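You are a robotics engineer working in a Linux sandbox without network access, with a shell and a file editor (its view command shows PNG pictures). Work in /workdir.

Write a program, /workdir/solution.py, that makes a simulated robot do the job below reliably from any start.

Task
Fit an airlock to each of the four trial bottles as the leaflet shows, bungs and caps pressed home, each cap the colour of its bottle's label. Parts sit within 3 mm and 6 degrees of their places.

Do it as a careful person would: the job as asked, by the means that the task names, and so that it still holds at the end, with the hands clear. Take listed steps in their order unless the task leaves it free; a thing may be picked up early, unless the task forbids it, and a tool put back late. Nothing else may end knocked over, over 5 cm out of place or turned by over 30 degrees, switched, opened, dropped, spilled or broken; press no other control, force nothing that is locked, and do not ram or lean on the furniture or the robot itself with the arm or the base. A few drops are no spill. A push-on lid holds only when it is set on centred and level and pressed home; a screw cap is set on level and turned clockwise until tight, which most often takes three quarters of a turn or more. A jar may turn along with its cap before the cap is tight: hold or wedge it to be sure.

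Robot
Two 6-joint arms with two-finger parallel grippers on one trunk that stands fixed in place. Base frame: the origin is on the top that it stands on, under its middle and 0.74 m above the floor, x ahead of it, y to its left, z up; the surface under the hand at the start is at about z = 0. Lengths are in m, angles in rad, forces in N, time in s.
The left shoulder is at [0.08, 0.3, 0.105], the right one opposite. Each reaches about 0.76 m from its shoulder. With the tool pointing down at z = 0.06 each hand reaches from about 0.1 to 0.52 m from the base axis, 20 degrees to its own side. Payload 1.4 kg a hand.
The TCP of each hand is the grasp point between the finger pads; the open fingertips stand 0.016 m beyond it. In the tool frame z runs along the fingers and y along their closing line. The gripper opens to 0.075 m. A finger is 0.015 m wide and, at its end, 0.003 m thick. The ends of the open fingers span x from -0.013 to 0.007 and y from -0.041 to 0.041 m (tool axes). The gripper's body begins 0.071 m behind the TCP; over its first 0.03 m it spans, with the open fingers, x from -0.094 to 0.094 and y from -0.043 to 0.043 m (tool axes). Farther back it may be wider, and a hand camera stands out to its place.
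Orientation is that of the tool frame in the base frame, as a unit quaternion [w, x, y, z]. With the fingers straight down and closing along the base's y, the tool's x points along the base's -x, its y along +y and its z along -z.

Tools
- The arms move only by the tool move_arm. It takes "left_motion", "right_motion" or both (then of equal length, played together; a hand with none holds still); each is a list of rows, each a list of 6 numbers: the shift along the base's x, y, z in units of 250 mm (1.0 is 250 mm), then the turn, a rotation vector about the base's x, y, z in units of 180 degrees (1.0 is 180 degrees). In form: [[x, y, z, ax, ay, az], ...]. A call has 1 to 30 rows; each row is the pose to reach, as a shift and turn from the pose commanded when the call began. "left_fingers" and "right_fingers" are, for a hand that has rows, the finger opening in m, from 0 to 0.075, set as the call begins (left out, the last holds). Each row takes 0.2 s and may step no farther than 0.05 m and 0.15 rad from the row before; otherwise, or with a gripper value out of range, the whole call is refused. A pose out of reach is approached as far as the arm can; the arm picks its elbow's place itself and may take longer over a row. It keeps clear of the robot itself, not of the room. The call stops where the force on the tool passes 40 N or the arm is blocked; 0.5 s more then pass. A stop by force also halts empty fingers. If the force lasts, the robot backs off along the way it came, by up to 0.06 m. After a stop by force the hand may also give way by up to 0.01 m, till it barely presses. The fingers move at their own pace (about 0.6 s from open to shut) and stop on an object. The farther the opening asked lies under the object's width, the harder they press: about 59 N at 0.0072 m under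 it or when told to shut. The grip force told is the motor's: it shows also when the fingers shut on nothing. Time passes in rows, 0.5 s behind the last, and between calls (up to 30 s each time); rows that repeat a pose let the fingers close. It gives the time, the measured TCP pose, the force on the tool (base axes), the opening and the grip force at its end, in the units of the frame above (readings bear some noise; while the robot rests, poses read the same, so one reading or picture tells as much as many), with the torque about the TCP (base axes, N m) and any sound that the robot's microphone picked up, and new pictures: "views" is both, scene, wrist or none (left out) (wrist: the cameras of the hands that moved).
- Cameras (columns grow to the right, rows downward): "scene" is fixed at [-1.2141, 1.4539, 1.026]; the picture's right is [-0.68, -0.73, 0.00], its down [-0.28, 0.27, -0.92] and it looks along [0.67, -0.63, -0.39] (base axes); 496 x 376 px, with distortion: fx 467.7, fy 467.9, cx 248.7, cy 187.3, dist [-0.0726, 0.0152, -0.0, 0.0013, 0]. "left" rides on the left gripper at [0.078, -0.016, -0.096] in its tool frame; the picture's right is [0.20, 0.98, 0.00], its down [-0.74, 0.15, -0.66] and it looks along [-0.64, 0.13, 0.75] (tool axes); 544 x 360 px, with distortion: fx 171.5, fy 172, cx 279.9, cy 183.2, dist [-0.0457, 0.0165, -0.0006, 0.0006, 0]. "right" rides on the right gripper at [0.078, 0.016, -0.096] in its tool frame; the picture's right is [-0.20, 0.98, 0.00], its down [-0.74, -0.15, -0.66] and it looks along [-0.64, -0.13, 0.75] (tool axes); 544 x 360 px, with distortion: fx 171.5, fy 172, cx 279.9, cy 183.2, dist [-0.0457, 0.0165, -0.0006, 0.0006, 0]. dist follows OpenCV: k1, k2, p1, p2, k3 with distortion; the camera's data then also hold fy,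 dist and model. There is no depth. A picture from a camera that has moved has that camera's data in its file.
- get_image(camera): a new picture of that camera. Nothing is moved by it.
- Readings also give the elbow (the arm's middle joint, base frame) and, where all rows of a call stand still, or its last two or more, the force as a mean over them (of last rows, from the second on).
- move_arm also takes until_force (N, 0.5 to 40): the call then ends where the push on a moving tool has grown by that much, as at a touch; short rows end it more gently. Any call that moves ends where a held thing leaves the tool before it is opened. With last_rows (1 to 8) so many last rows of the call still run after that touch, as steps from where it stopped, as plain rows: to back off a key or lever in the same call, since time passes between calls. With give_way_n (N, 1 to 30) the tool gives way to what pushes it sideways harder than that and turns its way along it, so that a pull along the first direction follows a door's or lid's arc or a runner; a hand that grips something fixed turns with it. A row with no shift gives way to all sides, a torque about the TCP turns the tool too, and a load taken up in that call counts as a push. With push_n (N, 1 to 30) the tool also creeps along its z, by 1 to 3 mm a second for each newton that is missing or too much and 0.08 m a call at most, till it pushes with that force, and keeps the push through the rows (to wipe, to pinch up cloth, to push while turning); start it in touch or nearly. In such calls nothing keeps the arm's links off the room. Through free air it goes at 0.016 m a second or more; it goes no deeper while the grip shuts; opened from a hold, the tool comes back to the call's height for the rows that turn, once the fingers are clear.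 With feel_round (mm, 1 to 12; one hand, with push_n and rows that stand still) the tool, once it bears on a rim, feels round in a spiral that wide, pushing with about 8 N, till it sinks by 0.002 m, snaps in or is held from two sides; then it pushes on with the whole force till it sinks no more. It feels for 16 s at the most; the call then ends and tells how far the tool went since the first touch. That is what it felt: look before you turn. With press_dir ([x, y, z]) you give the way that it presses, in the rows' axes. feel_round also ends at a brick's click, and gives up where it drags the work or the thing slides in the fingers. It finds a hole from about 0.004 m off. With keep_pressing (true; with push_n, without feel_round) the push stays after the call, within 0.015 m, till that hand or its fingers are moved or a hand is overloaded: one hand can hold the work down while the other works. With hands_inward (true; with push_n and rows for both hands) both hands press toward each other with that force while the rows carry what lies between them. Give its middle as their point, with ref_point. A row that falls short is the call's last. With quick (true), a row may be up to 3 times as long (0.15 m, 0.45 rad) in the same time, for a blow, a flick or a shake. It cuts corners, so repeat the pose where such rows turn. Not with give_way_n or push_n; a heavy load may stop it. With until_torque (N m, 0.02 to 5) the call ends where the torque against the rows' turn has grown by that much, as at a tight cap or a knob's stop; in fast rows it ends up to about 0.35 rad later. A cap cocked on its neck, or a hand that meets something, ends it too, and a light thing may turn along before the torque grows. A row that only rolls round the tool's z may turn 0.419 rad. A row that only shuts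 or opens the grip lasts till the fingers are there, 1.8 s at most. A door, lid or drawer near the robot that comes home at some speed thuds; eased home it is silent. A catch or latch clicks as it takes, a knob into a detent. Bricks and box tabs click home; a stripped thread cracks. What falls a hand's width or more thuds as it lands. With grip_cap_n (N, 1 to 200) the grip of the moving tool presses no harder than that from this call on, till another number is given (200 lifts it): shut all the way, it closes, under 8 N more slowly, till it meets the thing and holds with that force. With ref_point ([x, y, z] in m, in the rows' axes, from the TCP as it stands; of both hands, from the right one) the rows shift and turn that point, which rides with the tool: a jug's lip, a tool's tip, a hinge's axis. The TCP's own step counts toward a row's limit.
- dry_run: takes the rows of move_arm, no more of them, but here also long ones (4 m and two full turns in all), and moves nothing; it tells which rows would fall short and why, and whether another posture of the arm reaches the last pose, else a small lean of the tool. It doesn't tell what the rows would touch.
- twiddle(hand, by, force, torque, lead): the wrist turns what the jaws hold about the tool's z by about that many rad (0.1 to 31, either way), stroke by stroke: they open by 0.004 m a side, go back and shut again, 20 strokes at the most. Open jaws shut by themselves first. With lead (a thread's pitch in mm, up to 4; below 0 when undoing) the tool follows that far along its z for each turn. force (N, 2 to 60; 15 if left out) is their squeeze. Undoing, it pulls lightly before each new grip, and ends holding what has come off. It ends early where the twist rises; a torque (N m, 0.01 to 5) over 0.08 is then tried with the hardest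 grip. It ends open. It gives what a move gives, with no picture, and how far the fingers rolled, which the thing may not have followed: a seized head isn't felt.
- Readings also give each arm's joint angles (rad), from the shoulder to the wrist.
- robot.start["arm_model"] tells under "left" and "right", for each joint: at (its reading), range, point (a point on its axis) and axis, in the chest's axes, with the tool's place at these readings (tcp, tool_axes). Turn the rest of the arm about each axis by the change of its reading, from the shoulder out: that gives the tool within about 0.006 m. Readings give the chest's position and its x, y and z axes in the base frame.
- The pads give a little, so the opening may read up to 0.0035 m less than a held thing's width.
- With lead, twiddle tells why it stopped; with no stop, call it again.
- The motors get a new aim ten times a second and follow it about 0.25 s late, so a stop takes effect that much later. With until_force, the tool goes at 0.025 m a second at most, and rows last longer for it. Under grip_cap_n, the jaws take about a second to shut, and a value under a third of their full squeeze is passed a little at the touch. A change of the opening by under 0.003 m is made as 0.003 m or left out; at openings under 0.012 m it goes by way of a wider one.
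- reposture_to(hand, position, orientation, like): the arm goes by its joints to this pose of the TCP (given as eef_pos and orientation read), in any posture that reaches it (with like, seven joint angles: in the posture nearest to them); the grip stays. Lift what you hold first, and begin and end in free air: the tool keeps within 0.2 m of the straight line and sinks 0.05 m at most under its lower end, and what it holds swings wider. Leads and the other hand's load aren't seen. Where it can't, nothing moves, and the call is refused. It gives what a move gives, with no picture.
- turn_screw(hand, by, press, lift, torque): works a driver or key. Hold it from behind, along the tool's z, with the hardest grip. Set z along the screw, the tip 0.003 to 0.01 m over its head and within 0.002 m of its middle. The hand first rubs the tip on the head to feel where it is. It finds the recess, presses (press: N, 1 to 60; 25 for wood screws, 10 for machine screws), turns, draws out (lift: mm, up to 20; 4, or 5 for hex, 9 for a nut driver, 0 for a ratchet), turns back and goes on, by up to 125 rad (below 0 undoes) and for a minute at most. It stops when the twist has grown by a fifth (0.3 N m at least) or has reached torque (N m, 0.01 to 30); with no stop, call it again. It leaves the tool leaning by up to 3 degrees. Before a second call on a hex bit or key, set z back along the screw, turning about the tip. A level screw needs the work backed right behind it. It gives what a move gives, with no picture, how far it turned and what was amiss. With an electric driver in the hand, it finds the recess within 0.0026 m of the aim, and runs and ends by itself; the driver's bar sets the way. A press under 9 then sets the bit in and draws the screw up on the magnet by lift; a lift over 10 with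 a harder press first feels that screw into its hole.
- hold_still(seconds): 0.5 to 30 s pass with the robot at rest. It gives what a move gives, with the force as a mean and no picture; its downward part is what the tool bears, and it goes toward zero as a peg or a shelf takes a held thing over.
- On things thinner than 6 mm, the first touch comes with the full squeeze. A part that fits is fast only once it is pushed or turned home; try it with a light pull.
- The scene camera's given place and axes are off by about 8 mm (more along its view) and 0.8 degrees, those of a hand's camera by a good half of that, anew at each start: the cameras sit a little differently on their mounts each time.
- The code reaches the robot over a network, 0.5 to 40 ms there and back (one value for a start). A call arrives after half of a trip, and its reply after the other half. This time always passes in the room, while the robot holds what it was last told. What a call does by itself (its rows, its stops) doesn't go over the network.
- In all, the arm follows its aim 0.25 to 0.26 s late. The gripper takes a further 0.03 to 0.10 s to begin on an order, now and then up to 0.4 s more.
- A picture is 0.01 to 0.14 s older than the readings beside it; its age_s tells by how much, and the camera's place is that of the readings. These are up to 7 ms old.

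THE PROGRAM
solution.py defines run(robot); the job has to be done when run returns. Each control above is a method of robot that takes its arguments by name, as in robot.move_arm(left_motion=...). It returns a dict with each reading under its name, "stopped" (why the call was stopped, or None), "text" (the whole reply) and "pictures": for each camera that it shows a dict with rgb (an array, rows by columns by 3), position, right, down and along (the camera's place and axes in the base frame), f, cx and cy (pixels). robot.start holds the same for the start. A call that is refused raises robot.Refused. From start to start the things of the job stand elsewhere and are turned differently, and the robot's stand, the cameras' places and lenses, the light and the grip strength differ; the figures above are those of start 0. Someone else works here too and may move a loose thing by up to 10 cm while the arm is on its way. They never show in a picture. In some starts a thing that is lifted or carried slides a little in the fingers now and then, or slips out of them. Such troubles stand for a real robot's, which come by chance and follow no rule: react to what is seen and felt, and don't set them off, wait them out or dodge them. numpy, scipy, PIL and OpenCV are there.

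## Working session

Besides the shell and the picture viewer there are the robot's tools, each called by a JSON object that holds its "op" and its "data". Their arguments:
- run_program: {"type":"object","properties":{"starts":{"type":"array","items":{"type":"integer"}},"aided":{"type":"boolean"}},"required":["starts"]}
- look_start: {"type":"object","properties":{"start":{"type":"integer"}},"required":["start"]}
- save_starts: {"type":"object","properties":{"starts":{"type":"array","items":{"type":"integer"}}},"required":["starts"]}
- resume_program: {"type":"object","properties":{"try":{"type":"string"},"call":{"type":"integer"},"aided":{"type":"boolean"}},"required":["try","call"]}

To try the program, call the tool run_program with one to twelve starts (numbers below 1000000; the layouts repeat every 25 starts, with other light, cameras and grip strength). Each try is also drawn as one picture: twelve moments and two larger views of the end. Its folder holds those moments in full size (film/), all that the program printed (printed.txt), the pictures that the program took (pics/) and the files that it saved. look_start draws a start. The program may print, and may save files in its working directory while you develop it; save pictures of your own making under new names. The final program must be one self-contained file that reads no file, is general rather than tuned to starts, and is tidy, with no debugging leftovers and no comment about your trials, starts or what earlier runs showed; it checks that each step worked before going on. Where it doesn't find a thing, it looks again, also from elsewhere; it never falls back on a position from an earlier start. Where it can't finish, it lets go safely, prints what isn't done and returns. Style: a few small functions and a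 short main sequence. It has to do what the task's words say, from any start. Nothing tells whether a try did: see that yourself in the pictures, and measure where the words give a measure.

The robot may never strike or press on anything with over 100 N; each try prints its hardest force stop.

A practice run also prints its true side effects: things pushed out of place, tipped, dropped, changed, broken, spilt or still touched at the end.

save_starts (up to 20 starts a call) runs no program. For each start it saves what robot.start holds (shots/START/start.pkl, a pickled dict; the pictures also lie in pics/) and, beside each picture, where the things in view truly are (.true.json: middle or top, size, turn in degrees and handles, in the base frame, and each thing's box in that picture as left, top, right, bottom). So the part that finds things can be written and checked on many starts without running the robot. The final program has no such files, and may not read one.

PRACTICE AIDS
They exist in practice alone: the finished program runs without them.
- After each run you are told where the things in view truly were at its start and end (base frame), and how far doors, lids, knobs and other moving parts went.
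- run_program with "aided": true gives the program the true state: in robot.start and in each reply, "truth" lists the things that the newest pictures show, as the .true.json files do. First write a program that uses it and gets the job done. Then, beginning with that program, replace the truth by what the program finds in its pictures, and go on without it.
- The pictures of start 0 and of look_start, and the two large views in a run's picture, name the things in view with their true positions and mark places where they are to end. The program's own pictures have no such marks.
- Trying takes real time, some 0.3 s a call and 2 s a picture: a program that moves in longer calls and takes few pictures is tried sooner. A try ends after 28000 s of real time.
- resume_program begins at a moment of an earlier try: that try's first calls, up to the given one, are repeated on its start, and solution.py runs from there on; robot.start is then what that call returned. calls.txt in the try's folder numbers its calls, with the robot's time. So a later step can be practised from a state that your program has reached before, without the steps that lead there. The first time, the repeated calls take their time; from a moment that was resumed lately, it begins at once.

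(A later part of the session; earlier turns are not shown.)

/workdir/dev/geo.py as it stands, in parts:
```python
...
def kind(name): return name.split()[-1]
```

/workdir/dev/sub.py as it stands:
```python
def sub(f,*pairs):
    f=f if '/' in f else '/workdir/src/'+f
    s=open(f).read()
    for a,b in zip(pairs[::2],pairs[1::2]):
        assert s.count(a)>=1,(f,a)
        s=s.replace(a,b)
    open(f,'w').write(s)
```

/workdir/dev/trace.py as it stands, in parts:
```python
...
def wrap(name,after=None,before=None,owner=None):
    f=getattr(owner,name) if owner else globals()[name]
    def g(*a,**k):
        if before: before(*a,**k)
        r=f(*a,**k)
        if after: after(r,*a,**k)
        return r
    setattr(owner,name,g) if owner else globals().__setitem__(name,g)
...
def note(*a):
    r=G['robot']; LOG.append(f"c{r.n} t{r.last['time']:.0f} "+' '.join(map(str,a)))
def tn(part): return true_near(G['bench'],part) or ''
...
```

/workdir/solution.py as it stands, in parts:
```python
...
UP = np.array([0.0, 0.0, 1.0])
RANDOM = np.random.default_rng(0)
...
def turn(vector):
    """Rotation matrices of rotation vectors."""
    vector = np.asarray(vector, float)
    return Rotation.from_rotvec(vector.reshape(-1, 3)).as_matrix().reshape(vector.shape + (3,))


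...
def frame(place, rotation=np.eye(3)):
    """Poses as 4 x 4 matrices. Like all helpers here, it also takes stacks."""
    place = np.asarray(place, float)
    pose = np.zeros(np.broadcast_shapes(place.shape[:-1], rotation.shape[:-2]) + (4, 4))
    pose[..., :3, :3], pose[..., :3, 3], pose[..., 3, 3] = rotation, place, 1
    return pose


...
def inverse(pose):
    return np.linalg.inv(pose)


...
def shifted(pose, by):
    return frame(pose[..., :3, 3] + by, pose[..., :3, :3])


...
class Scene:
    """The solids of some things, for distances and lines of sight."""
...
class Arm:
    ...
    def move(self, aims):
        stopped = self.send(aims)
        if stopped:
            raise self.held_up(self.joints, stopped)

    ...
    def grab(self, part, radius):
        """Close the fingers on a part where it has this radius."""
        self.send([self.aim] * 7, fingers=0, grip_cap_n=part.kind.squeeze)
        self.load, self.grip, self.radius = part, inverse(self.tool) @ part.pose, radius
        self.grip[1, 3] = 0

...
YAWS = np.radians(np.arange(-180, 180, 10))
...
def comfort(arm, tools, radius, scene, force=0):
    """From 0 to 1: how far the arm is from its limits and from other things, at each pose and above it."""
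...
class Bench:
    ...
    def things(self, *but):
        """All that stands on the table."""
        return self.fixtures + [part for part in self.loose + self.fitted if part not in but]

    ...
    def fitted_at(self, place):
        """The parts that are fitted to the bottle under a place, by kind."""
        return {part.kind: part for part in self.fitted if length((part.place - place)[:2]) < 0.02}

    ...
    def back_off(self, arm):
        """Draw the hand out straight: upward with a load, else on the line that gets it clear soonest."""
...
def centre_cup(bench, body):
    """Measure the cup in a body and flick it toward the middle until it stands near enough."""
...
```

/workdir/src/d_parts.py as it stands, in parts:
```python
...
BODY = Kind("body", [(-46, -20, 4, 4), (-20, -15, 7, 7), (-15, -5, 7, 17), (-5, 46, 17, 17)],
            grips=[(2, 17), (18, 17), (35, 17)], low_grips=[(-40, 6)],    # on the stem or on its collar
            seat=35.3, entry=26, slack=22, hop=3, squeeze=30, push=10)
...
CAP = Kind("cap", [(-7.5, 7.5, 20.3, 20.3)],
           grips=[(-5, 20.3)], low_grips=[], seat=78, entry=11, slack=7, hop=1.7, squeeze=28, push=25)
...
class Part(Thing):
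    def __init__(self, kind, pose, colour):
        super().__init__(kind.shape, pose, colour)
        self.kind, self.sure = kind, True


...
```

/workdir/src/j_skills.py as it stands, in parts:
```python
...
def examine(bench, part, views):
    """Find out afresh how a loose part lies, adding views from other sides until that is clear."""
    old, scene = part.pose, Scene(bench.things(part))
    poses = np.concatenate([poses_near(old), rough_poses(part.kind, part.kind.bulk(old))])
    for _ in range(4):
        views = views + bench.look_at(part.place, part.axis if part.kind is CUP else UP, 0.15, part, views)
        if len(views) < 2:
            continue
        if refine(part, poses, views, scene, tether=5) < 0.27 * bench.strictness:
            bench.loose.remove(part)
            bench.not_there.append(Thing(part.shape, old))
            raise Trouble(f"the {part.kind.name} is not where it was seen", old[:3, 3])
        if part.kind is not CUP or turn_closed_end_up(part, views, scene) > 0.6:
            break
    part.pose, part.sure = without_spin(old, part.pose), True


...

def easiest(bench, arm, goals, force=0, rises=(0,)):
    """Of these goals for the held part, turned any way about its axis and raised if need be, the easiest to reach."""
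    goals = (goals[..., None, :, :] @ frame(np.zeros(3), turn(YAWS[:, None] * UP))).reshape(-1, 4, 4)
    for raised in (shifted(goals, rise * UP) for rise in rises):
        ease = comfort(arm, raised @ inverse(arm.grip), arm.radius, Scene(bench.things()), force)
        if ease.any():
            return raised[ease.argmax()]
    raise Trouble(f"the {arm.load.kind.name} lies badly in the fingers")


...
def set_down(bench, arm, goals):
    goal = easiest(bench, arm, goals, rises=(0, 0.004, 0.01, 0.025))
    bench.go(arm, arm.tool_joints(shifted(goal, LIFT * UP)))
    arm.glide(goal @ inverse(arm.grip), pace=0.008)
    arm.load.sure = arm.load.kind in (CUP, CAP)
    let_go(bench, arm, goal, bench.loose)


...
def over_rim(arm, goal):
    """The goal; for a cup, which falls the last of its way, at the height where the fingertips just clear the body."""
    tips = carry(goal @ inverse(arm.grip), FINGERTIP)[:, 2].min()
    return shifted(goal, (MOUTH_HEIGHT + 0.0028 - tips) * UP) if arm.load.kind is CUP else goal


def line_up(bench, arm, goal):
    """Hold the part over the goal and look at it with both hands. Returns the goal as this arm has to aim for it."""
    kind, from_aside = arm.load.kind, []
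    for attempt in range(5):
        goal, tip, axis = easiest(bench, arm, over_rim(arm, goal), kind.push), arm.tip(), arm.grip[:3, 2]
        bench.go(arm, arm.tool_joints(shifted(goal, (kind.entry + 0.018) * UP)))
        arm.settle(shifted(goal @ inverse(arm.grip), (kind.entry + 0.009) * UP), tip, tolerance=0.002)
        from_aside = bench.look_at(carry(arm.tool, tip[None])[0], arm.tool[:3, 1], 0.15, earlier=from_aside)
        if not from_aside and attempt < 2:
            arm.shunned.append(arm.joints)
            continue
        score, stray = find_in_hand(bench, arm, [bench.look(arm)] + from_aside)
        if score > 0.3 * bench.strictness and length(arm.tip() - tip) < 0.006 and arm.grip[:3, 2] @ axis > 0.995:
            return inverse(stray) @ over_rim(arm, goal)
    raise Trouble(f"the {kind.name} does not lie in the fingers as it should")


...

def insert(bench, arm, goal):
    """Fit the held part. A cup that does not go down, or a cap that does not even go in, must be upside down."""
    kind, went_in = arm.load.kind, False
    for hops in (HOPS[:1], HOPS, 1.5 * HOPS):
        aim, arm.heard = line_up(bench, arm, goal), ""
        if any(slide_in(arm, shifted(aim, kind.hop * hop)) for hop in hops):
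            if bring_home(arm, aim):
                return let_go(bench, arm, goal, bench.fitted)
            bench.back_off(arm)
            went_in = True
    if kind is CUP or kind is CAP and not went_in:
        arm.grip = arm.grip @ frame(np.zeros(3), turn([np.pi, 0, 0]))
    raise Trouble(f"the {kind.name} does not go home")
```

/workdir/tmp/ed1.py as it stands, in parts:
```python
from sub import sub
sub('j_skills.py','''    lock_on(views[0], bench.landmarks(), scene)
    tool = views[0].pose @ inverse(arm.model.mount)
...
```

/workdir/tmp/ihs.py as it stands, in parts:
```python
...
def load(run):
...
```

```bash
cd /workdir && export PYTHONPATH=dev:$PYTHONPATH && python3 - <<'E'
from sub import sub
sub('d_parts.py','''        self.kind, self.sure = kind, True
''','''        self.kind, self.sure, self.taken_from, self.misses = kind, True, pose, 0
''')
sub('j_skills.py','''    bench.loose.remove(part)
    arm.grab(part, move.radius)
''','''    bench.loose.remove(part)
    part.taken_from = part.pose
    arm.grab(part, move.radius)
''',
'''def easiest(bench, arm, goals, force=0, rises=(0,)):
    """Of these goals for the held part, turned any way about its axis and raised if need be, the easiest to reach."""
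    goals = (goals[..., None, :, :] @ frame(np.zeros(3), turn(YAWS[:, None] * UP))).reshape(-1, 4, 4)
    for raised in (shifted(goals, rise * UP) for rise in rises):
        ease = comfort(arm, raised @ inverse(arm.grip), arm.radius, Scene(bench.things()), force)
        if ease.any():
            return raised[ease.argmax()]
''','''def easiest(bench, arm, choices, force=0):
    """The easiest goal for the held part, turned any way about its axis, from the first choice that is in reach."""
    for goals in choices:
        goals = (goals[..., None, :, :] @ frame(np.zeros(3), turn(YAWS[:, None] * UP))).reshape(-1, 4, 4)
        ease = comfort(arm, goals @ inverse(arm.grip), arm.radius, Scene(bench.things()), force)
        if ease.any():
            return goals[ease.argmax()]
''',
'''    goal = easiest(bench, arm, goals, rises=(0, 0.004, 0.01, 0.025))
''','''    """Let the held part go at one of the goals, a little over it if need be, or else where it was taken from."""
    goal = easiest(bench, arm, [shifted(goals, rise * UP) for rise in (0, 0.004, 0.01, 0.025)] + [arm.load.taken_from])
''',
'''easiest(bench, arm, over_rim(arm, goal), kind.push)''','''easiest(bench, arm, [over_rim(arm, goal)], kind.push)''',
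'''def insert(bench, arm, goal):''','''def start_over(bench, arm, goal):
    """A cap that misses may jolt the cup. Put the cap back, to be taken afresh, and centre the cup again."""
    arm.load.misses += 1
    bench.back_off(arm)
    set_down(bench, arm, arm.load.taken_from)
    centre_cup(bench, bench.fitted_at(goal[:3, 3])[BODY])


def insert(bench, arm, goal):''',
'''            went_in = True
''','''            went_in = True
        if kind is CAP and arm.load.misses < 2:
            return start_over(bench, arm, goal)
''')
E
cat > dev/e_miss.py <<'E'


# ---- experiment: the first slide of each cap is aimed aside
_slide=slide_in
def slide_in(arm,goal):
    if arm.load.kind is CAP and not G.get(('forced',arm.load.colour)):
        G['forced',arm.load.colour]=1; t=RANDOM.uniform(0,7); d=.0037*np.array([np.cos(t),np.sin(t),0]); note('  FORCED',d*1000); goal=shifted(goal,d)
    return _slide(arm,goal)
wrap('set_down',lambda r,b,a,g:note('  DOWN',tn(b.loose[-1])))
E
dev/build.sh dev/tail_log.py dev/trace.py dev/e_miss.py; awk 'length>120' src/*.py; grep -n "rises" src/*; cat dev/fake.py | head -60
```

```text
"runs solution.py on an ideal arm, to catch slips of the pen"
import pickle,os,runpy,numpy as np
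from scipy.spatial.transform import Rotation as R
g=runpy.run_path('/workdir/solution.py'); st=pickle.load(open('/workdir/shots/1/start.pkl','rb')); os.chdir('/tmp')
class Robot:
    start=st; Refused=KeyError; s={k:v for k,v in st.items() if k not in('pictures',)}; low=1
    def move_arm(s,**k):
        for h in('left','right'):
            if h+'_motion' in k:
                M=np.array(k[h+'_motion']); d=np.diff(np.vstack([np.zeros(6),M]),axis=0); assert len(M)<=30 and np.linalg.norm(d[:,:3],axis=1).max()<.2 and np.linalg.norm(d[:,3:],axis=1).max()<.15/np.pi,d
                Robot.low=min(Robot.low,(s.s[h+'_eef_pos'][2]+.25*M[:,2]).min()) if s.s[h+'_eef_pos'][2]>.2 else Robot.low
                s.s[h+'_eef_pos']=s.s[h+'_eef_pos']+.25*M[-1,:3]; s.s[h+'_orientation']=np.roll((R.from_rotvec(np.pi*M[-1,3:])*R.from_quat(np.roll(s.s[h+'_orientation'],-1))).as_quat(),1)
        return {**s.s,'stopped':None}
g['run'](Robot()); print('lowest',Robot.low)
```

{"op": "run_program", "data": {"starts": [801,803,805,807,811,813,814,815,816,817,820,821], "aided": true}}

```text
start 801: the program ran to its end; ended at 1793 s after 897 calls; force stops 0; side effects: none; picture: runs/073_start801/film.png
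truly, at the start (base frame, m): airlock body middle [0.395, 0.275, 0.056], turned -90.0 degrees; inner cup middle [0.306, -0.349, 0.01], turned -177.0 degrees; airlock body middle [0.328, 0.407, 0.026], turned 2.0 degrees; inner cup middle [0.514, -0.315, 0.028], turned 51.0 degrees; airlock body middle [0.498, 0.44, 0.046], turned -153.0 degrees; inner cup middle [0.541, -0.235, 0.01], turned -93.0 degrees; airlock body middle [0.348, 0.328, 0.026], turned -6.0 degrees; inner cup middle [0.466, -0.301, 0.028], turned 178.0 degrees; bored bung middle [0.494, 0.38, 0.025], turned 150.0 degrees; red airlock cap middle [0.316, -0.231, 0.017], turned -146.0 degrees; bored bung middle [0.298, 0.356, 0.025], turned 89.0 degrees; yellow airlock cap middle [0.197, -0.086, 0.017], turned -115.0 degrees; green airlock cap middle [0.247, -0.242, 0.017], turned -116.0 degrees; bored bung middle [0.421, 0.409, 0.025], turned 25.0 degrees; blue airlock cap middle [0.391, -0.188, 0.017], turned -166.0 degrees; black work board middle [0.355, 0.05, 0.018], turned -90.0 degrees
truly, at the end (base frame, m): airlock body middle [0.295, 0.01, 0.181], turned -94.0 degrees; inner cup middle [0.295, 0.17, 0.197], turned 12.0 degrees; airlock body middle [0.295, 0.09, 0.181], turned 142.0 degrees; inner cup middle [0.295, 0.01, 0.197], turned 142.0 degrees; airlock body middle [0.295, -0.07, 0.181], turned 179.0 degrees; inner cup middle [0.296, 0.09, 0.197], turned -37.0 degrees; airlock body middle [0.295, 0.17, 0.181], turned -11.0 degrees; inner cup middle [0.295, -0.071, 0.197], turned -103.0 degrees; bored bung middle [0.295, 0.09, 0.146], turned -15.0 degrees; red airlock cap middle [0.295, 0.17, 0.224], turned -170.0 degrees; bored bung middle [0.295, 0.17, 0.146], turned -9.0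 degrees; yellow airlock cap middle [0.295, 0.09, 0.224], turned -42.0 degrees; bored bung middle [0.295, -0.07, 0.146], turned -113.0 degrees; green airlock cap middle [0.295, 0.01, 0.224], turned 98.0 degrees; bored bung middle [0.295, 0.01, 0.146], turned -106.0 degrees; blue airlock cap middle [0.295, -0.07, 0.224], turned -84.0 degrees
calls 897 time 1793 cpu 169 fitted 16

start 803: the program ran to its end; ended at 1363 s after 668 calls; force stops 0; side effects: none; picture: runs/073_start803/film.png
truly, at the start (base frame, m): airlock body middle [0.523, 0.321, 0.046], turned 179.0 degrees; inner cup middle [0.256, -0.265, 0.028], turned -17.0 degrees; airlock body middle [0.338, 0.347, 0.026], turned 140.0 degrees; inner cup middle [0.242, -0.358, 0.019], turned 143.0 degrees; airlock body middle [0.206, 0.267, 0.026], turned -40.0 degrees; inner cup middle [0.416, -0.353, 0.01], turned -6.0 degrees; airlock body middle [0.453, 0.383, 0.026], turned -99.0 degrees; inner cup middle [0.415, -0.218, 0.028], turned -52.0 degrees; bored bung middle [0.271, 0.452, 0.015], turned 172.0 degrees; red airlock cap middle [0.399, -0.278, 0.017], turned 115.0 degrees; bored bung middle [0.389, 0.457, 0.016], turned 128.0 degrees; yellow airlock cap middle [0.33, -0.315, 0.017], turned -84.0 degrees; bored bung middle [0.261, 0.27, 0.025], turned -5.0 degrees; green airlock cap middle [0.523, -0.214, 0.014], turned 30.0 degrees; blue airlock cap middle [0.314, -0.179, 0.017], turned 102.0 degrees; black work board middle [0.355, 0.05, 0.018], turned -90.0 degrees
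truly, at the end (base frame, m): airlock body middle [0.295, -0.07, 0.181], turned 138.0 degrees; inner cup middle [0.294, 0.008, 0.197], turned 38.0 degrees; airlock body middle [0.295, 0.09, 0.181], turned 66.0 degrees; inner cup middle [0.296, 0.089, 0.197], turned -77.0 degrees; airlock body middle [0.295, 0.01, 0.181], turned 89.0 degrees; inner cup middle [0.295, 0.169, 0.197], turned 45.0 degrees; airlock body middle [0.295, 0.17, 0.181], turned 83.0 degrees; inner cup middle [0.295, -0.071, 0.197], turned 99.0 degrees; bored bung middle [0.295, 0.17, 0.146], turned -19.0 degrees; red airlock cap middle [0.295, 0.17, 0.224], turned 118.0 degrees; bored bung middle [0.295, 0.01, 0.146], turned -65.0 degrees; yellow airlock cap middle [0.295, 0.09, 0.224], turned -109.0 degrees; bored bung middle [0.295, 0.09, 0.146], turned 82.0 degrees; green airlock cap middle [0.295, 0.01, 0.224], turned 111.0 degrees; bored bung middle [0.295, -0.07, 0.146], turned 175.0 degrees; blue airlock cap middle [0.295, -0.07, 0.224], turned 27.0 degrees
calls 668 time 1363 cpu 120 fitted 16

start 805: the program ran to its end; ended at 1599 s after 780 calls; force stops 0; side effects: none; picture: runs/073_start805/film.png
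truly, at the start (base frame, m): airlock body middle [0.242, 0.317, 0.026], turned -70.0 degrees; inner cup middle [0.218, -0.206, 0.028], turned 117.0 degrees; airlock body middle [0.335, 0.317, 0.026], turned -100.0 degrees; inner cup middle [0.392, -0.414, 0.028], turned 98.0 degrees; airlock body middle [0.465, 0.175, 0.056], turned -90.0 degrees; inner cup middle [0.454, -0.317, 0.028], turned 108.0 degrees; airlock body middle [0.36, 0.207, 0.037], turned -25.0 degrees; inner cup middle [0.286, -0.35, 0.028], turned -15.0 degrees; bored bung middle [0.544, 0.324, 0.015], turned -84.0 degrees; red airlock cap middle [0.377, -0.281, 0.017], turned 135.0 degrees; bored bung middle [0.282, 0.213, 0.025], turned 2.0 degrees; yellow airlock cap middle [0.452, -0.441, 0.013], turned -34.0 degrees; bored bung middle [0.46, 0.323, 0.025], turned 108.0 degrees; green airlock cap middle [0.247, -0.41, 0.017], turned -168.0 degrees; bored bung middle [0.341, 0.236, 0.025], turned 147.0 degrees; blue airlock cap middle [0.464, -0.375, 0.017], turned 13.0 degrees
truly, at the end (base frame, m): airlock body middle [0.295, 0.07, 0.181], turned 132.0 degrees; inner cup middle [0.295, 0.07, 0.197], turned 175.0 degrees; airlock body middle [0.295, -0.09, 0.181], turned 75.0 degrees; inner cup middle [0.295, -0.01, 0.197], turned -150.0 degrees; airlock body middle [0.295, -0.17, 0.181], turned -166.0 degrees; airlock body middle [0.295, -0.01, 0.181], turned 174.0 degrees; inner cup middle [0.295, -0.09, 0.197], turned 94.0 degrees; bored bung middle [0.295, 0.07, 0.146], turned -78.0 degrees; red airlock cap middle [0.295, 0.07, 0.224], turned 41.0 degrees; bored bung middle [0.295, -0.17, 0.146], turned 29.0 degrees; yellow airlock cap middle [0.295, -0.01, 0.224], turned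 122.0 degrees; bored bung middle [0.295, -0.09, 0.146], turned 30.0 degrees; green airlock cap middle [0.295, -0.09, 0.224], turned 35.0 degrees; bored bung middle [0.295, -0.01, 0.146], turned 166.0 degrees; blue airlock cap middle [0.295, -0.17, 0.224], turned 48.0 degrees; yeast trial stand middle [0.295, -0.05, 0.078], turned -90.0 degrees
calls 780 time 1599 cpu 133 fitted 16

start 807: the program ran to its end; ended at 1378 s after 667 calls; force stops 0; side effects: none; picture: runs/073_start807/film.png
truly, at the start (base frame, m): airlock body middle [0.206, 0.414, 0.026], turned -1.0 degrees; inner cup middle [0.198, -0.063, 0.028], turned 65.0 degrees; airlock body middle [0.421, 0.402, 0.026], turned -47.0 degrees; inner cup middle [0.275, -0.302, 0.028], turned 121.0 degrees; airlock body middle [0.465, 0.275, 0.056], turned -90.0 degrees; inner cup middle [0.407, -0.189, 0.028], turned 139.0 degrees; airlock body middle [0.321, 0.285, 0.026], turned -10.0 degrees; inner cup middle [0.229, -0.185, 0.028], turned -166.0 degrees; bored bung middle [0.259, 0.294, 0.025], turned 163.0 degrees; red airlock cap middle [0.208, -0.127, 0.017], turned -43.0 degrees; bored bung middle [0.281, 0.375, 0.025], turned -109.0 degrees; yellow airlock cap middle [0.41, -0.308, 0.017], turned -179.0 degrees; bored bung middle [0.537, 0.304, 0.015], turned 91.0 degrees; green airlock cap middle [0.511, -0.235, 0.017], turned -25.0 degrees; bored bung middle [0.466, 0.399, 0.025], turned 147.0 degrees; blue airlock cap middle [0.225, -0.233, 0.017], turned -96.0 degrees
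truly, at the end (base frame, m): airlock body middle [0.295, 0.01, 0.181], turned 111.0 degrees; inner cup middle [0.198, -0.063, 0.028], turned 65.0 degrees; airlock body middle [0.295, 0.09, 0.181], turned -131.0 degrees; inner cup middle [0.295, 0.09, 0.197], turned -160.0 degrees; airlock body middle [0.295, -0.07, 0.181], turned -91.0 degrees; inner cup middle [0.295, 0.01, 0.197], turned 89.0 degrees; airlock body middle [0.295, 0.17, 0.181], turned 18.0 degrees; inner cup middle [0.294, 0.17, 0.197], turned 174.0 degrees; bored bung middle [0.295, 0.01, 0.146], turned 119.0 degrees; red airlock cap middle [0.295, 0.17, 0.224], turned 63.0 degrees; bored bung middle [0.295, -0.07, 0.146], turned 107.0 degrees; yellow airlock cap middle [0.295, 0.09, 0.224], turned 126.0 degrees; bored bung middle [0.295, 0.17, 0.146], turned 16.0 degrees; green airlock cap middle [0.295, 0.01, 0.224], turned -52.0 degrees; bored bung middle [0.295, 0.09, 0.146], turned 101.0 degrees; blue airlock cap middle [0.225, -0.233, 0.017], turned -96.0 degrees
calls 667 time 1378 cpu 246 fitted 13

start 811: the program ran to its end; ended at 1632 s after 808 calls; force stops 0; side effects: none; picture: runs/073_start811/film.png
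truly, at the start (base frame, m): airlock body middle [0.21, 0.321, 0.026], turned 35.0 degrees; inner cup middle [0.173, -0.115, 0.028], turned 73.0 degrees; airlock body middle [0.272, 0.307, 0.026], turned 66.0 degrees; inner cup middle [0.235, -0.403, 0.01], turned 171.0 degrees; airlock body middle [0.46, 0.48, 0.017], turned 163.0 degrees; inner cup middle [0.177, -0.407, 0.01], turned 173.0 degrees; airlock body middle [0.49, 0.313, 0.017], turned 122.0 degrees; inner cup middle [0.243, -0.235, 0.028], turned -36.0 degrees; bored bung middle [0.483, 0.259, 0.015], turned -97.0 degrees; red airlock cap middle [0.475, -0.326, 0.014], turned 162.0 degrees; bored bung middle [0.117, 0.106, 0.016], turned -83.0 degrees; yellow airlock cap middle [0.402, -0.23, 0.017], turned -71.0 degrees; bored bung middle [0.291, 0.248, 0.025], turned 0.0 degrees; green airlock cap middle [0.403, -0.348, 0.017], turned 153.0 degrees; bored bung middle [0.237, 0.403, 0.015], turned 171.0 degrees; blue airlock cap middle [0.289, -0.319, 0.017], turned -13.0 degrees
truly, at the end (base frame, m): airlock body middle [0.245, -0.04, 0.181], turned 70.0 degrees; inner cup middle [0.245, -0.04, 0.197], turned 89.0 degrees; airlock body middle [0.245, -0.12, 0.181], turned 41.0 degrees; inner cup middle [0.246, 0.04, 0.197], turned -126.0 degrees; airlock body middle [0.245, 0.12, 0.181], turned -45.0 degrees; inner cup middle [0.245, 0.12, 0.197], turned -28.0 degrees; airlock body middle [0.245, 0.04, 0.181], turned -3.0 degrees; inner cup middle [0.246, -0.121, 0.197], turned -106.0 degrees; bored bung middle [0.245, 0.12, 0.146], turned -90.0 degrees; red airlock cap middle [0.245, 0.12, 0.224], turned -120.0 degrees; bored bung middle [0.245, 0.04, 0.146], turned 116.0 degrees; yellow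 airlock cap middle [0.245, 0.04, 0.224], turned 45.0 degrees; bored bung middle [0.245, -0.12, 0.146], turned 5.0 degrees; green airlock cap middle [0.245, -0.04, 0.224], turned 132.0 degrees; bored bung middle [0.245, -0.04, 0.146], turned 34.0 degrees; blue airlock cap middle [0.245, -0.12, 0.224], turned 78.0 degrees
calls 808 time 1632 cpu 153 fitted 16

start 813: the program ran to its end; ended at 1377 s after 691 calls; force stops 0; side effects: none; picture: runs/073_start813/film.png
truly, at the start (base frame, m): airlock body middle [0.252, 0.413, 0.026], turned 47.0 degrees; inner cup middle [0.226, -0.255, 0.028], turned 24.0 degrees; airlock body middle [0.375, 0.446, 0.017], turned 20.0 degrees; inner cup middle [0.461, -0.329, 0.028], turned -155.0 degrees; airlock body middle [0.31, 0.344, 0.026], turned -169.0 degrees; inner cup middle [0.215, -0.162, 0.028], turned 13.0 degrees; airlock body middle [0.447, 0.52, 0.017], turned -85.0 degrees; inner cup middle [0.308, -0.305, 0.028], turned -107.0 degrees; bored bung middle [0.217, 0.153, 0.025], turned 100.0 degrees; red airlock cap middle [0.188, -0.105, 0.014], turned -140.0 degrees; bored bung middle [0.513, 0.383, 0.025], turned -5.0 degrees; yellow airlock cap middle [0.471, -0.199, 0.017], turned -64.0 degrees; bored bung middle [0.297, 0.269, 0.025], turned 58.0 degrees; green airlock cap middle [0.333, -0.243, 0.017], turned -25.0 degrees; bored bung middle [0.312, 0.447, 0.015], turned -5.0 degrees; blue airlock cap middle [0.514, -0.304, 0.017], turned -2.0 degrees
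truly, at the end (base frame, m): airlock body middle [0.295, 0.09, 0.181], turned 67.0 degrees; inner cup middle [0.295, 0.009, 0.197], turned 164.0 degrees; airlock body middle [0.295, 0.01, 0.181], turned -75.0 degrees; inner cup middle [0.296, 0.09, 0.197], turned -94.0 degrees; airlock body middle [0.295, 0.17, 0.181], turned 93.0 degrees; inner cup middle [0.295, 0.17, 0.197], turned -2.0 degrees; airlock body middle [0.295, -0.07, 0.181], turned 26.0 degrees; inner cup middle [0.295, -0.07, 0.197], turned -29.0 degrees; bored bung middle [0.295, 0.01, 0.146], turned -21.0 degrees; red airlock cap middle [0.295, 0.17, 0.224], turned -70.0 degrees; bored bung middle [0.295, -0.07, 0.146], turned -160.0 degrees; yellow airlock cap middle [0.295, 0.09, 0.224], turned -85.0 degrees; bored bung middle [0.295, 0.09, 0.146], turned 45.0 degrees; green airlock cap middle [0.295, 0.01, 0.224], turned 41.0 degrees; bored bung middle [0.295, 0.17, 0.146], turned -143.0 degrees; blue airlock cap middle [0.295, -0.07, 0.224], turned 10.0 degrees
calls 691 time 1378 cpu 118 fitted 16

start 814: the program ran to its end; ended at 1724 s after 854 calls; force stops 0; side effects: none; picture: runs/073_start814/film.png
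truly, at the start (base frame, m): airlock body middle [0.245, 0.441, 0.046], turned 173.0 degrees; inner cup middle [0.176, -0.163, 0.01], turned -87.0 degrees; airlock body middle [0.391, 0.382, 0.026], turned 98.0 degrees; inner cup middle [0.328, -0.288, 0.028], turned -39.0 degrees; airlock body middle [0.205, 0.273, 0.026], turned 25.0 degrees; inner cup middle [0.398, -0.349, 0.01], turned -1.0 degrees; airlock body middle [0.331, 0.396, 0.026], turned 148.0 degrees; inner cup middle [0.408, -0.282, 0.028], turned -127.0 degrees; bored bung middle [0.174, 0.188, 0.015], turned 72.0 degrees; red airlock cap middle [0.464, -0.234, 0.017], turned 69.0 degrees; bored bung middle [0.207, 0.347, 0.025], turned 45.0 degrees; yellow airlock cap middle [0.389, -0.211, 0.017], turned 149.0 degrees; bored bung middle [0.327, 0.308, 0.025], turned 127.0 degrees; green airlock cap middle [0.314, -0.227, 0.017], turned -121.0 degrees; bored bung middle [0.474, 0.419, 0.025], turned -177.0 degrees; blue airlock cap middle [0.472, -0.32, 0.017], turned 25.0 degrees
truly, at the end (base frame, m): airlock body middle [0.295, -0.07, 0.181], turned 144.0 degrees; inner cup middle [0.295, 0.089, 0.197], turned 159.0 degrees; airlock body middle [0.295, 0.17, 0.181], turned 28.0 degrees; inner cup middle [0.295, 0.011, 0.197], turned 96.0 degrees; airlock body middle [0.295, 0.09, 0.181], turned 120.0 degrees; inner cup middle [0.295, 0.169, 0.197], turned 126.0 degrees; airlock body middle [0.295, 0.01, 0.181], turned 54.0 degrees; bored bung middle [0.295, 0.17, 0.146], turned -104.0 degrees; red airlock cap middle [0.295, 0.17, 0.224], turned 56.0 degrees; bored bung middle [0.295, -0.07, 0.146], turned -64.0 degrees; yellow airlock cap middle [0.295, 0.09, 0.224], turned 144.0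 degrees; bored bung middle [0.295, 0.09, 0.146], turned 49.0 degrees; green airlock cap middle [0.295, 0.01, 0.224], turned -133.0 degrees; bored bung middle [0.295, 0.01, 0.146], turned 152.0 degrees; blue airlock cap middle [0.295, -0.07, 0.224], turned 19.0 degrees; yeast trial stand middle [0.295, 0.05, 0.078], turned -90.0 degrees
calls 854 time 1724 cpu 130 fitted 16

start 815: the program ran to its end; ended at 1429 s after 726 calls; force stops 0; side effects: none; picture: runs/073_start815/film.png
truly, at the start (base frame, m): airlock body middle [0.307, 0.223, 0.026], turned -59.0 degrees; inner cup middle [0.172, -0.119, 0.01], turned 91.0 degrees; airlock body middle [0.474, 0.39, 0.046], turned 84.0 degrees; inner cup middle [0.307, -0.315, 0.028], turned 118.0 degrees; airlock body middle [0.465, 0.225, 0.056], turned -90.0 degrees; inner cup middle [0.234, -0.307, 0.028], turned -174.0 degrees; airlock body middle [0.576, 0.332, 0.017], turned -39.0 degrees; inner cup middle [0.243, -0.24, 0.028], turned -99.0 degrees; bored bung middle [0.22, 0.402, 0.015], turned 144.0 degrees; red airlock cap middle [0.369, -0.268, 0.017], turned 130.0 degrees; bored bung middle [0.201, 0.148, 0.025], turned 109.0 degrees; yellow airlock cap middle [0.244, -0.364, 0.017], turned -8.0 degrees; bored bung middle [0.313, 0.345, 0.025], turned 178.0 degrees; green airlock cap middle [0.207, -0.172, 0.017], turned -70.0 degrees; bored bung middle [0.415, 0.334, 0.025], turned -159.0 degrees; blue airlock cap middle [0.391, -0.362, 0.017], turned 42.0 degrees
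truly, at the end (base frame, m): airlock body middle [0.295, 0.04, 0.181], turned -22.0 degrees; inner cup middle [0.294, 0.121, 0.197], turned -37.0 degrees; airlock body middle [0.295, -0.12, 0.181], turned 58.0 degrees; inner cup middle [0.295, -0.04, 0.197], turned 157.0 degrees; airlock body middle [0.295, -0.04, 0.181], turned -72.0 degrees; inner cup middle [0.295, -0.119, 0.197], turned 128.0 degrees; airlock body middle [0.295, 0.12, 0.181], turned -154.0 degrees; inner cup middle [0.295, 0.04, 0.197], turned -140.0 degrees; bored bung middle [0.295, 0.12, 0.146], turned -75.0 degrees; red airlock cap middle [0.295, 0.12, 0.224], turned 134.0 degrees; bored bung middle [0.295, -0.12, 0.146], turned 95.0 degrees; yellow airlock cap middle [0.295, 0.04, 0.224], turned -125.0 degrees; bored bung middle [0.295, -0.04, 0.146], turned 76.0 degrees; green airlock cap middle [0.295, -0.04, 0.224], turned 2.0 degrees; bored bung middle [0.295, 0.04, 0.146], turned 37.0 degrees; blue airlock cap middle [0.295, -0.12, 0.224], turned 83.0 degrees
calls 726 time 1429 cpu 132 fitted 16

start 816: the program ran to its end; ended at 1505 s after 726 calls; force stops 0; side effects: none; picture: runs/073_start816/film.png
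truly, at the start (base frame, m): airlock body middle [0.429, 0.392, 0.026], turned 121.0 degrees; inner cup middle [0.258, -0.213, 0.028], turned 54.0 degrees; airlock body middle [0.301, 0.278, 0.026], turned 22.0 degrees; inner cup middle [0.408, -0.171, 0.028], turned 31.0 degrees; airlock body middle [0.498, 0.325, 0.026], turned 3.0 degrees; inner cup middle [0.264, -0.313, 0.028], turned -107.0 degrees; airlock body middle [0.354, 0.443, 0.046], turned 121.0 degrees; inner cup middle [0.251, -0.167, 0.028], turned 117.0 degrees; bored bung middle [0.206, -0.07, 0.025], turned -57.0 degrees; red airlock cap middle [0.478, -0.211, 0.017], turned 49.0 degrees; yellow airlock cap middle [0.472, -0.339, 0.014], turned 111.0 degrees; bored bung middle [0.199, 0.417, 0.025], turned -74.0 degrees; green airlock cap middle [0.364, -0.338, 0.014], turned -66.0 degrees; bored bung middle [0.342, 0.337, 0.025], turned 120.0 degrees; blue airlock cap middle [0.395, -0.245, 0.017], turned -90.0 degrees; black work board middle [0.355, 0.05, 0.018], turned -90.0 degrees
truly, at the end (base frame, m): airlock body middle [0.295, 0.01, 0.181], turned 49.0 degrees; inner cup middle [0.295, 0.09, 0.197], turned 4.0 degrees; airlock body middle [0.295, 0.09, 0.181], turned 103.0 degrees; inner cup middle [0.295, 0.011, 0.197], turned 3.0 degrees; airlock body middle [0.295, 0.17, 0.181], turned 71.0 degrees; airlock body middle [0.295, -0.07, 0.181], turned 102.0 degrees; inner cup middle [0.295, 0.169, 0.197], turned 47.0 degrees; bored bung middle [0.295, 0.09, 0.146], turned -55.0 degrees; red airlock cap middle [0.295, 0.17, 0.224], turned 22.0 degrees; bored bung middle [0.295, 0.01, 0.146], turned -95.0 degrees; yellow airlock cap middle [0.295, 0.09, 0.224], turned -97.0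 degrees; bored bung middle [0.295, -0.07, 0.146], turned 110.0 degrees; green airlock cap middle [0.295, 0.01, 0.224], turned 85.0 degrees; bored bung middle [0.295, 0.17, 0.146], turned 90.0 degrees; blue airlock cap middle [0.295, -0.07, 0.224], turned 85.0 degrees; yeast trial stand middle [0.295, 0.05, 0.078], turned -90.0 degrees
calls 726 time 1505 cpu 140 fitted 16

start 817: the program ran to its end; ended at 1786 s after 869 calls; force stops 0; side effects: none; picture: runs/073_start817/film.png
truly, at the start (base frame, m): airlock body middle [0.273, 0.321, 0.026], turned 47.0 degrees; inner cup middle [0.26, -0.152, 0.028], turned -121.0 degrees; airlock body middle [0.219, 0.41, 0.026], turned 32.0 degrees; inner cup middle [0.44, -0.355, 0.019], turned -48.0 degrees; airlock body middle [0.446, 0.436, 0.046], turned 117.0 degrees; inner cup middle [0.247, -0.234, 0.028], turned 108.0 degrees; airlock body middle [0.579, 0.319, 0.017], turned -63.0 degrees; inner cup middle [0.233, -0.314, 0.028], turned -15.0 degrees; bored bung middle [0.336, 0.378, 0.025], turned 171.0 degrees; red airlock cap middle [0.205, -0.065, 0.017], turned 67.0 degrees; bored bung middle [0.173, 0.241, 0.015], turned -77.0 degrees; yellow airlock cap middle [0.376, -0.179, 0.017], turned 95.0 degrees; bored bung middle [0.513, 0.365, 0.025], turned -98.0 degrees; green airlock cap middle [0.51, -0.296, 0.017], turned 15.0 degrees; bored bung middle [0.167, 0.326, 0.015], turned 128.0 degrees; blue airlock cap middle [0.331, -0.3, 0.017], turned -173.0 degrees
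truly, at the end (base frame, m): airlock body middle [0.295, 0.09, 0.181], turned -67.0 degrees; inner cup middle [0.294, 0.089, 0.197], turned -123.0 degrees; airlock body middle [0.295, 0.01, 0.181], turned -7.0 degrees; inner cup middle [0.294, 0.17, 0.197], turned 54.0 degrees; airlock body middle [0.295, -0.07, 0.181], turned 137.0 degrees; inner cup middle [0.295, 0.008, 0.197], turned -121.0 degrees; airlock body middle [0.295, 0.17, 0.181], turned -73.0 degrees; inner cup middle [0.296, -0.071, 0.197], turned 133.0 degrees; bored bung middle [0.295, -0.07, 0.146], turned 72.0 degrees; red airlock cap middle [0.295, 0.17, 0.224], turned 1.0 degrees; bored bung middle [0.295, 0.09, 0.146], turned 155.0 degrees; yellow airlock cap middle [0.295, 0.09, 0.224], turned 59.0 degrees; bored bung middle [0.295, 0.01, 0.146], turned 157.0 degrees; green airlock cap middle [0.295, 0.01, 0.224], turned 154.0 degrees; bored bung middle [0.295, 0.17, 0.146], turned -9.0 degrees; blue airlock cap middle [0.295, -0.07, 0.224], turned -155.0 degrees
calls 869 time 1786 cpu 194 fitted 16

start 820: the program ran to its end; ended at 1673 s after 807 calls; force stops 0; side effects: none; picture: runs/073_start820/film.png
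truly, at the start (base frame, m): airlock body middle [0.339, 0.388, 0.026], turned -8.0 degrees; inner cup middle [0.239, -0.237, 0.028], turned -39.0 degrees; airlock body middle [0.553, 0.373, 0.017], turned -58.0 degrees; inner cup middle [0.207, -0.096, 0.028], turned -153.0 degrees; airlock body middle [0.562, 0.335, 0.017], turned -54.0 degrees; inner cup middle [0.397, -0.194, 0.028], turned -6.0 degrees; airlock body middle [0.514, 0.456, 0.026], turned -60.0 degrees; inner cup middle [0.551, -0.264, 0.01], turned 93.0 degrees; bored bung middle [0.28, 0.335, 0.025], turned -168.0 degrees; red airlock cap middle [0.407, -0.292, 0.013], turned 137.0 degrees; bored bung middle [0.218, 0.434, 0.025], turned 42.0 degrees; yellow airlock cap middle [0.257, -0.29, 0.014], turned -1.0 degrees; bored bung middle [0.322, 0.464, 0.025], turned -168.0 degrees; green airlock cap middle [0.513, -0.172, 0.017], turned -150.0 degrees; bored bung middle [0.172, 0.361, 0.015], turned -96.0 degrees; blue airlock cap middle [0.188, -0.022, 0.014], turned -11.0 degrees
truly, at the end (base frame, m): airlock body middle [0.295, 0.14, 0.181], turned -98.0 degrees; airlock body middle [0.295, 0.22, 0.181], turned -170.0 degrees; inner cup middle [0.295, 0.14, 0.197], turned -21.0 degrees; airlock body middle [0.295, -0.02, 0.181], turned 83.0 degrees; inner cup middle [0.295, 0.221, 0.197], turned 144.0 degrees; bored bung middle [0.295, 0.14, 0.146], turned -166.0 degrees; red airlock cap middle [0.295, 0.22, 0.224], turned -95.0 degrees; yellow airlock cap middle [0.295, 0.14, 0.224], turned 139.0 degrees; bored bung middle [0.295, 0.22, 0.146], turned 85.0 degrees; blue airlock cap middle [0.295, -0.02, 0.224], turned -90.0 degrees; yeast trial stand middle [0.295, 0.1, 0.078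], turned -90.0 degrees; black work board middle [0.355, 0.1, 0.018], turned -90.0 degrees
calls 807 time 1673 cpu 150 fitted 16

start 821: the program ran to its end; ended at 1682 s after 837 calls; force stops 0; side effects: none; picture: runs/073_start821/film.png
truly, at the start (base frame, m): airlock body middle [0.312, 0.342, 0.046], turned -14.0 degrees; inner cup middle [0.168, -0.251, 0.028], turned -29.0 degrees; airlock body middle [0.504, 0.261, 0.017], turned -49.0 degrees; inner cup middle [0.496, -0.435, 0.01], turned 80.0 degrees; airlock body middle [0.204, 0.218, 0.026], turned 134.0 degrees; inner cup middle [0.352, -0.455, 0.01], turned 177.0 degrees; airlock body middle [0.41, 0.343, 0.046], turned -53.0 degrees; inner cup middle [0.395, -0.27, 0.028], turned 168.0 degrees; bored bung middle [0.116, 0.034, 0.016], turned -85.0 degrees; red airlock cap middle [0.256, -0.405, 0.017], turned 135.0 degrees; bored bung middle [0.216, 0.292, 0.025], turned 67.0 degrees; yellow airlock cap middle [0.415, -0.378, 0.017], turned 149.0 degrees; bored bung middle [0.281, 0.198, 0.025], turned -143.0 degrees; green airlock cap middle [0.448, -0.311, 0.017], turned -110.0 degrees; bored bung middle [0.285, 0.281, 0.025], turned -173.0 degrees; blue airlock cap middle [0.214, -0.307, 0.017], turned 67.0 degrees
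truly, at the end (base frame, m): airlock body middle [0.245, -0.17, 0.181], turned -9.0 degrees; inner cup middle [0.245, -0.09, 0.197], turned 24.0 degrees; airlock body middle [0.245, 0.07, 0.181], turned -172.0 degrees; inner cup middle [0.245, 0.07, 0.197], turned -177.0 degrees; airlock body middle [0.245, -0.01, 0.181], turned 45.0 degrees; inner cup middle [0.245, -0.011, 0.197], turned -127.0 degrees; airlock body middle [0.245, -0.09, 0.181], turned -77.0 degrees; inner cup middle [0.246, -0.171, 0.197], turned -119.0 degrees; bored bung middle [0.245, 0.07, 0.146], turned 116.0 degrees; red airlock cap middle [0.245, 0.07, 0.224], turned -180.0 degrees; bored bung middle [0.245, -0.09, 0.146], turned 40.0 degrees; yellow airlock cap middle [0.245, -0.01, 0.224], turned 78.0 degrees; bored bung middle [0.245, -0.17, 0.146], turned -149.0 degrees; green airlock cap middle [0.245, -0.09, 0.224], turned -147.0 degrees; bored bung middle [0.245, -0.01, 0.146], turned 27.0 degrees; blue airlock cap middle [0.245, -0.17, 0.224], turned 29.0 degrees
calls 837 time 1682 cpu 151 fitted 16
```

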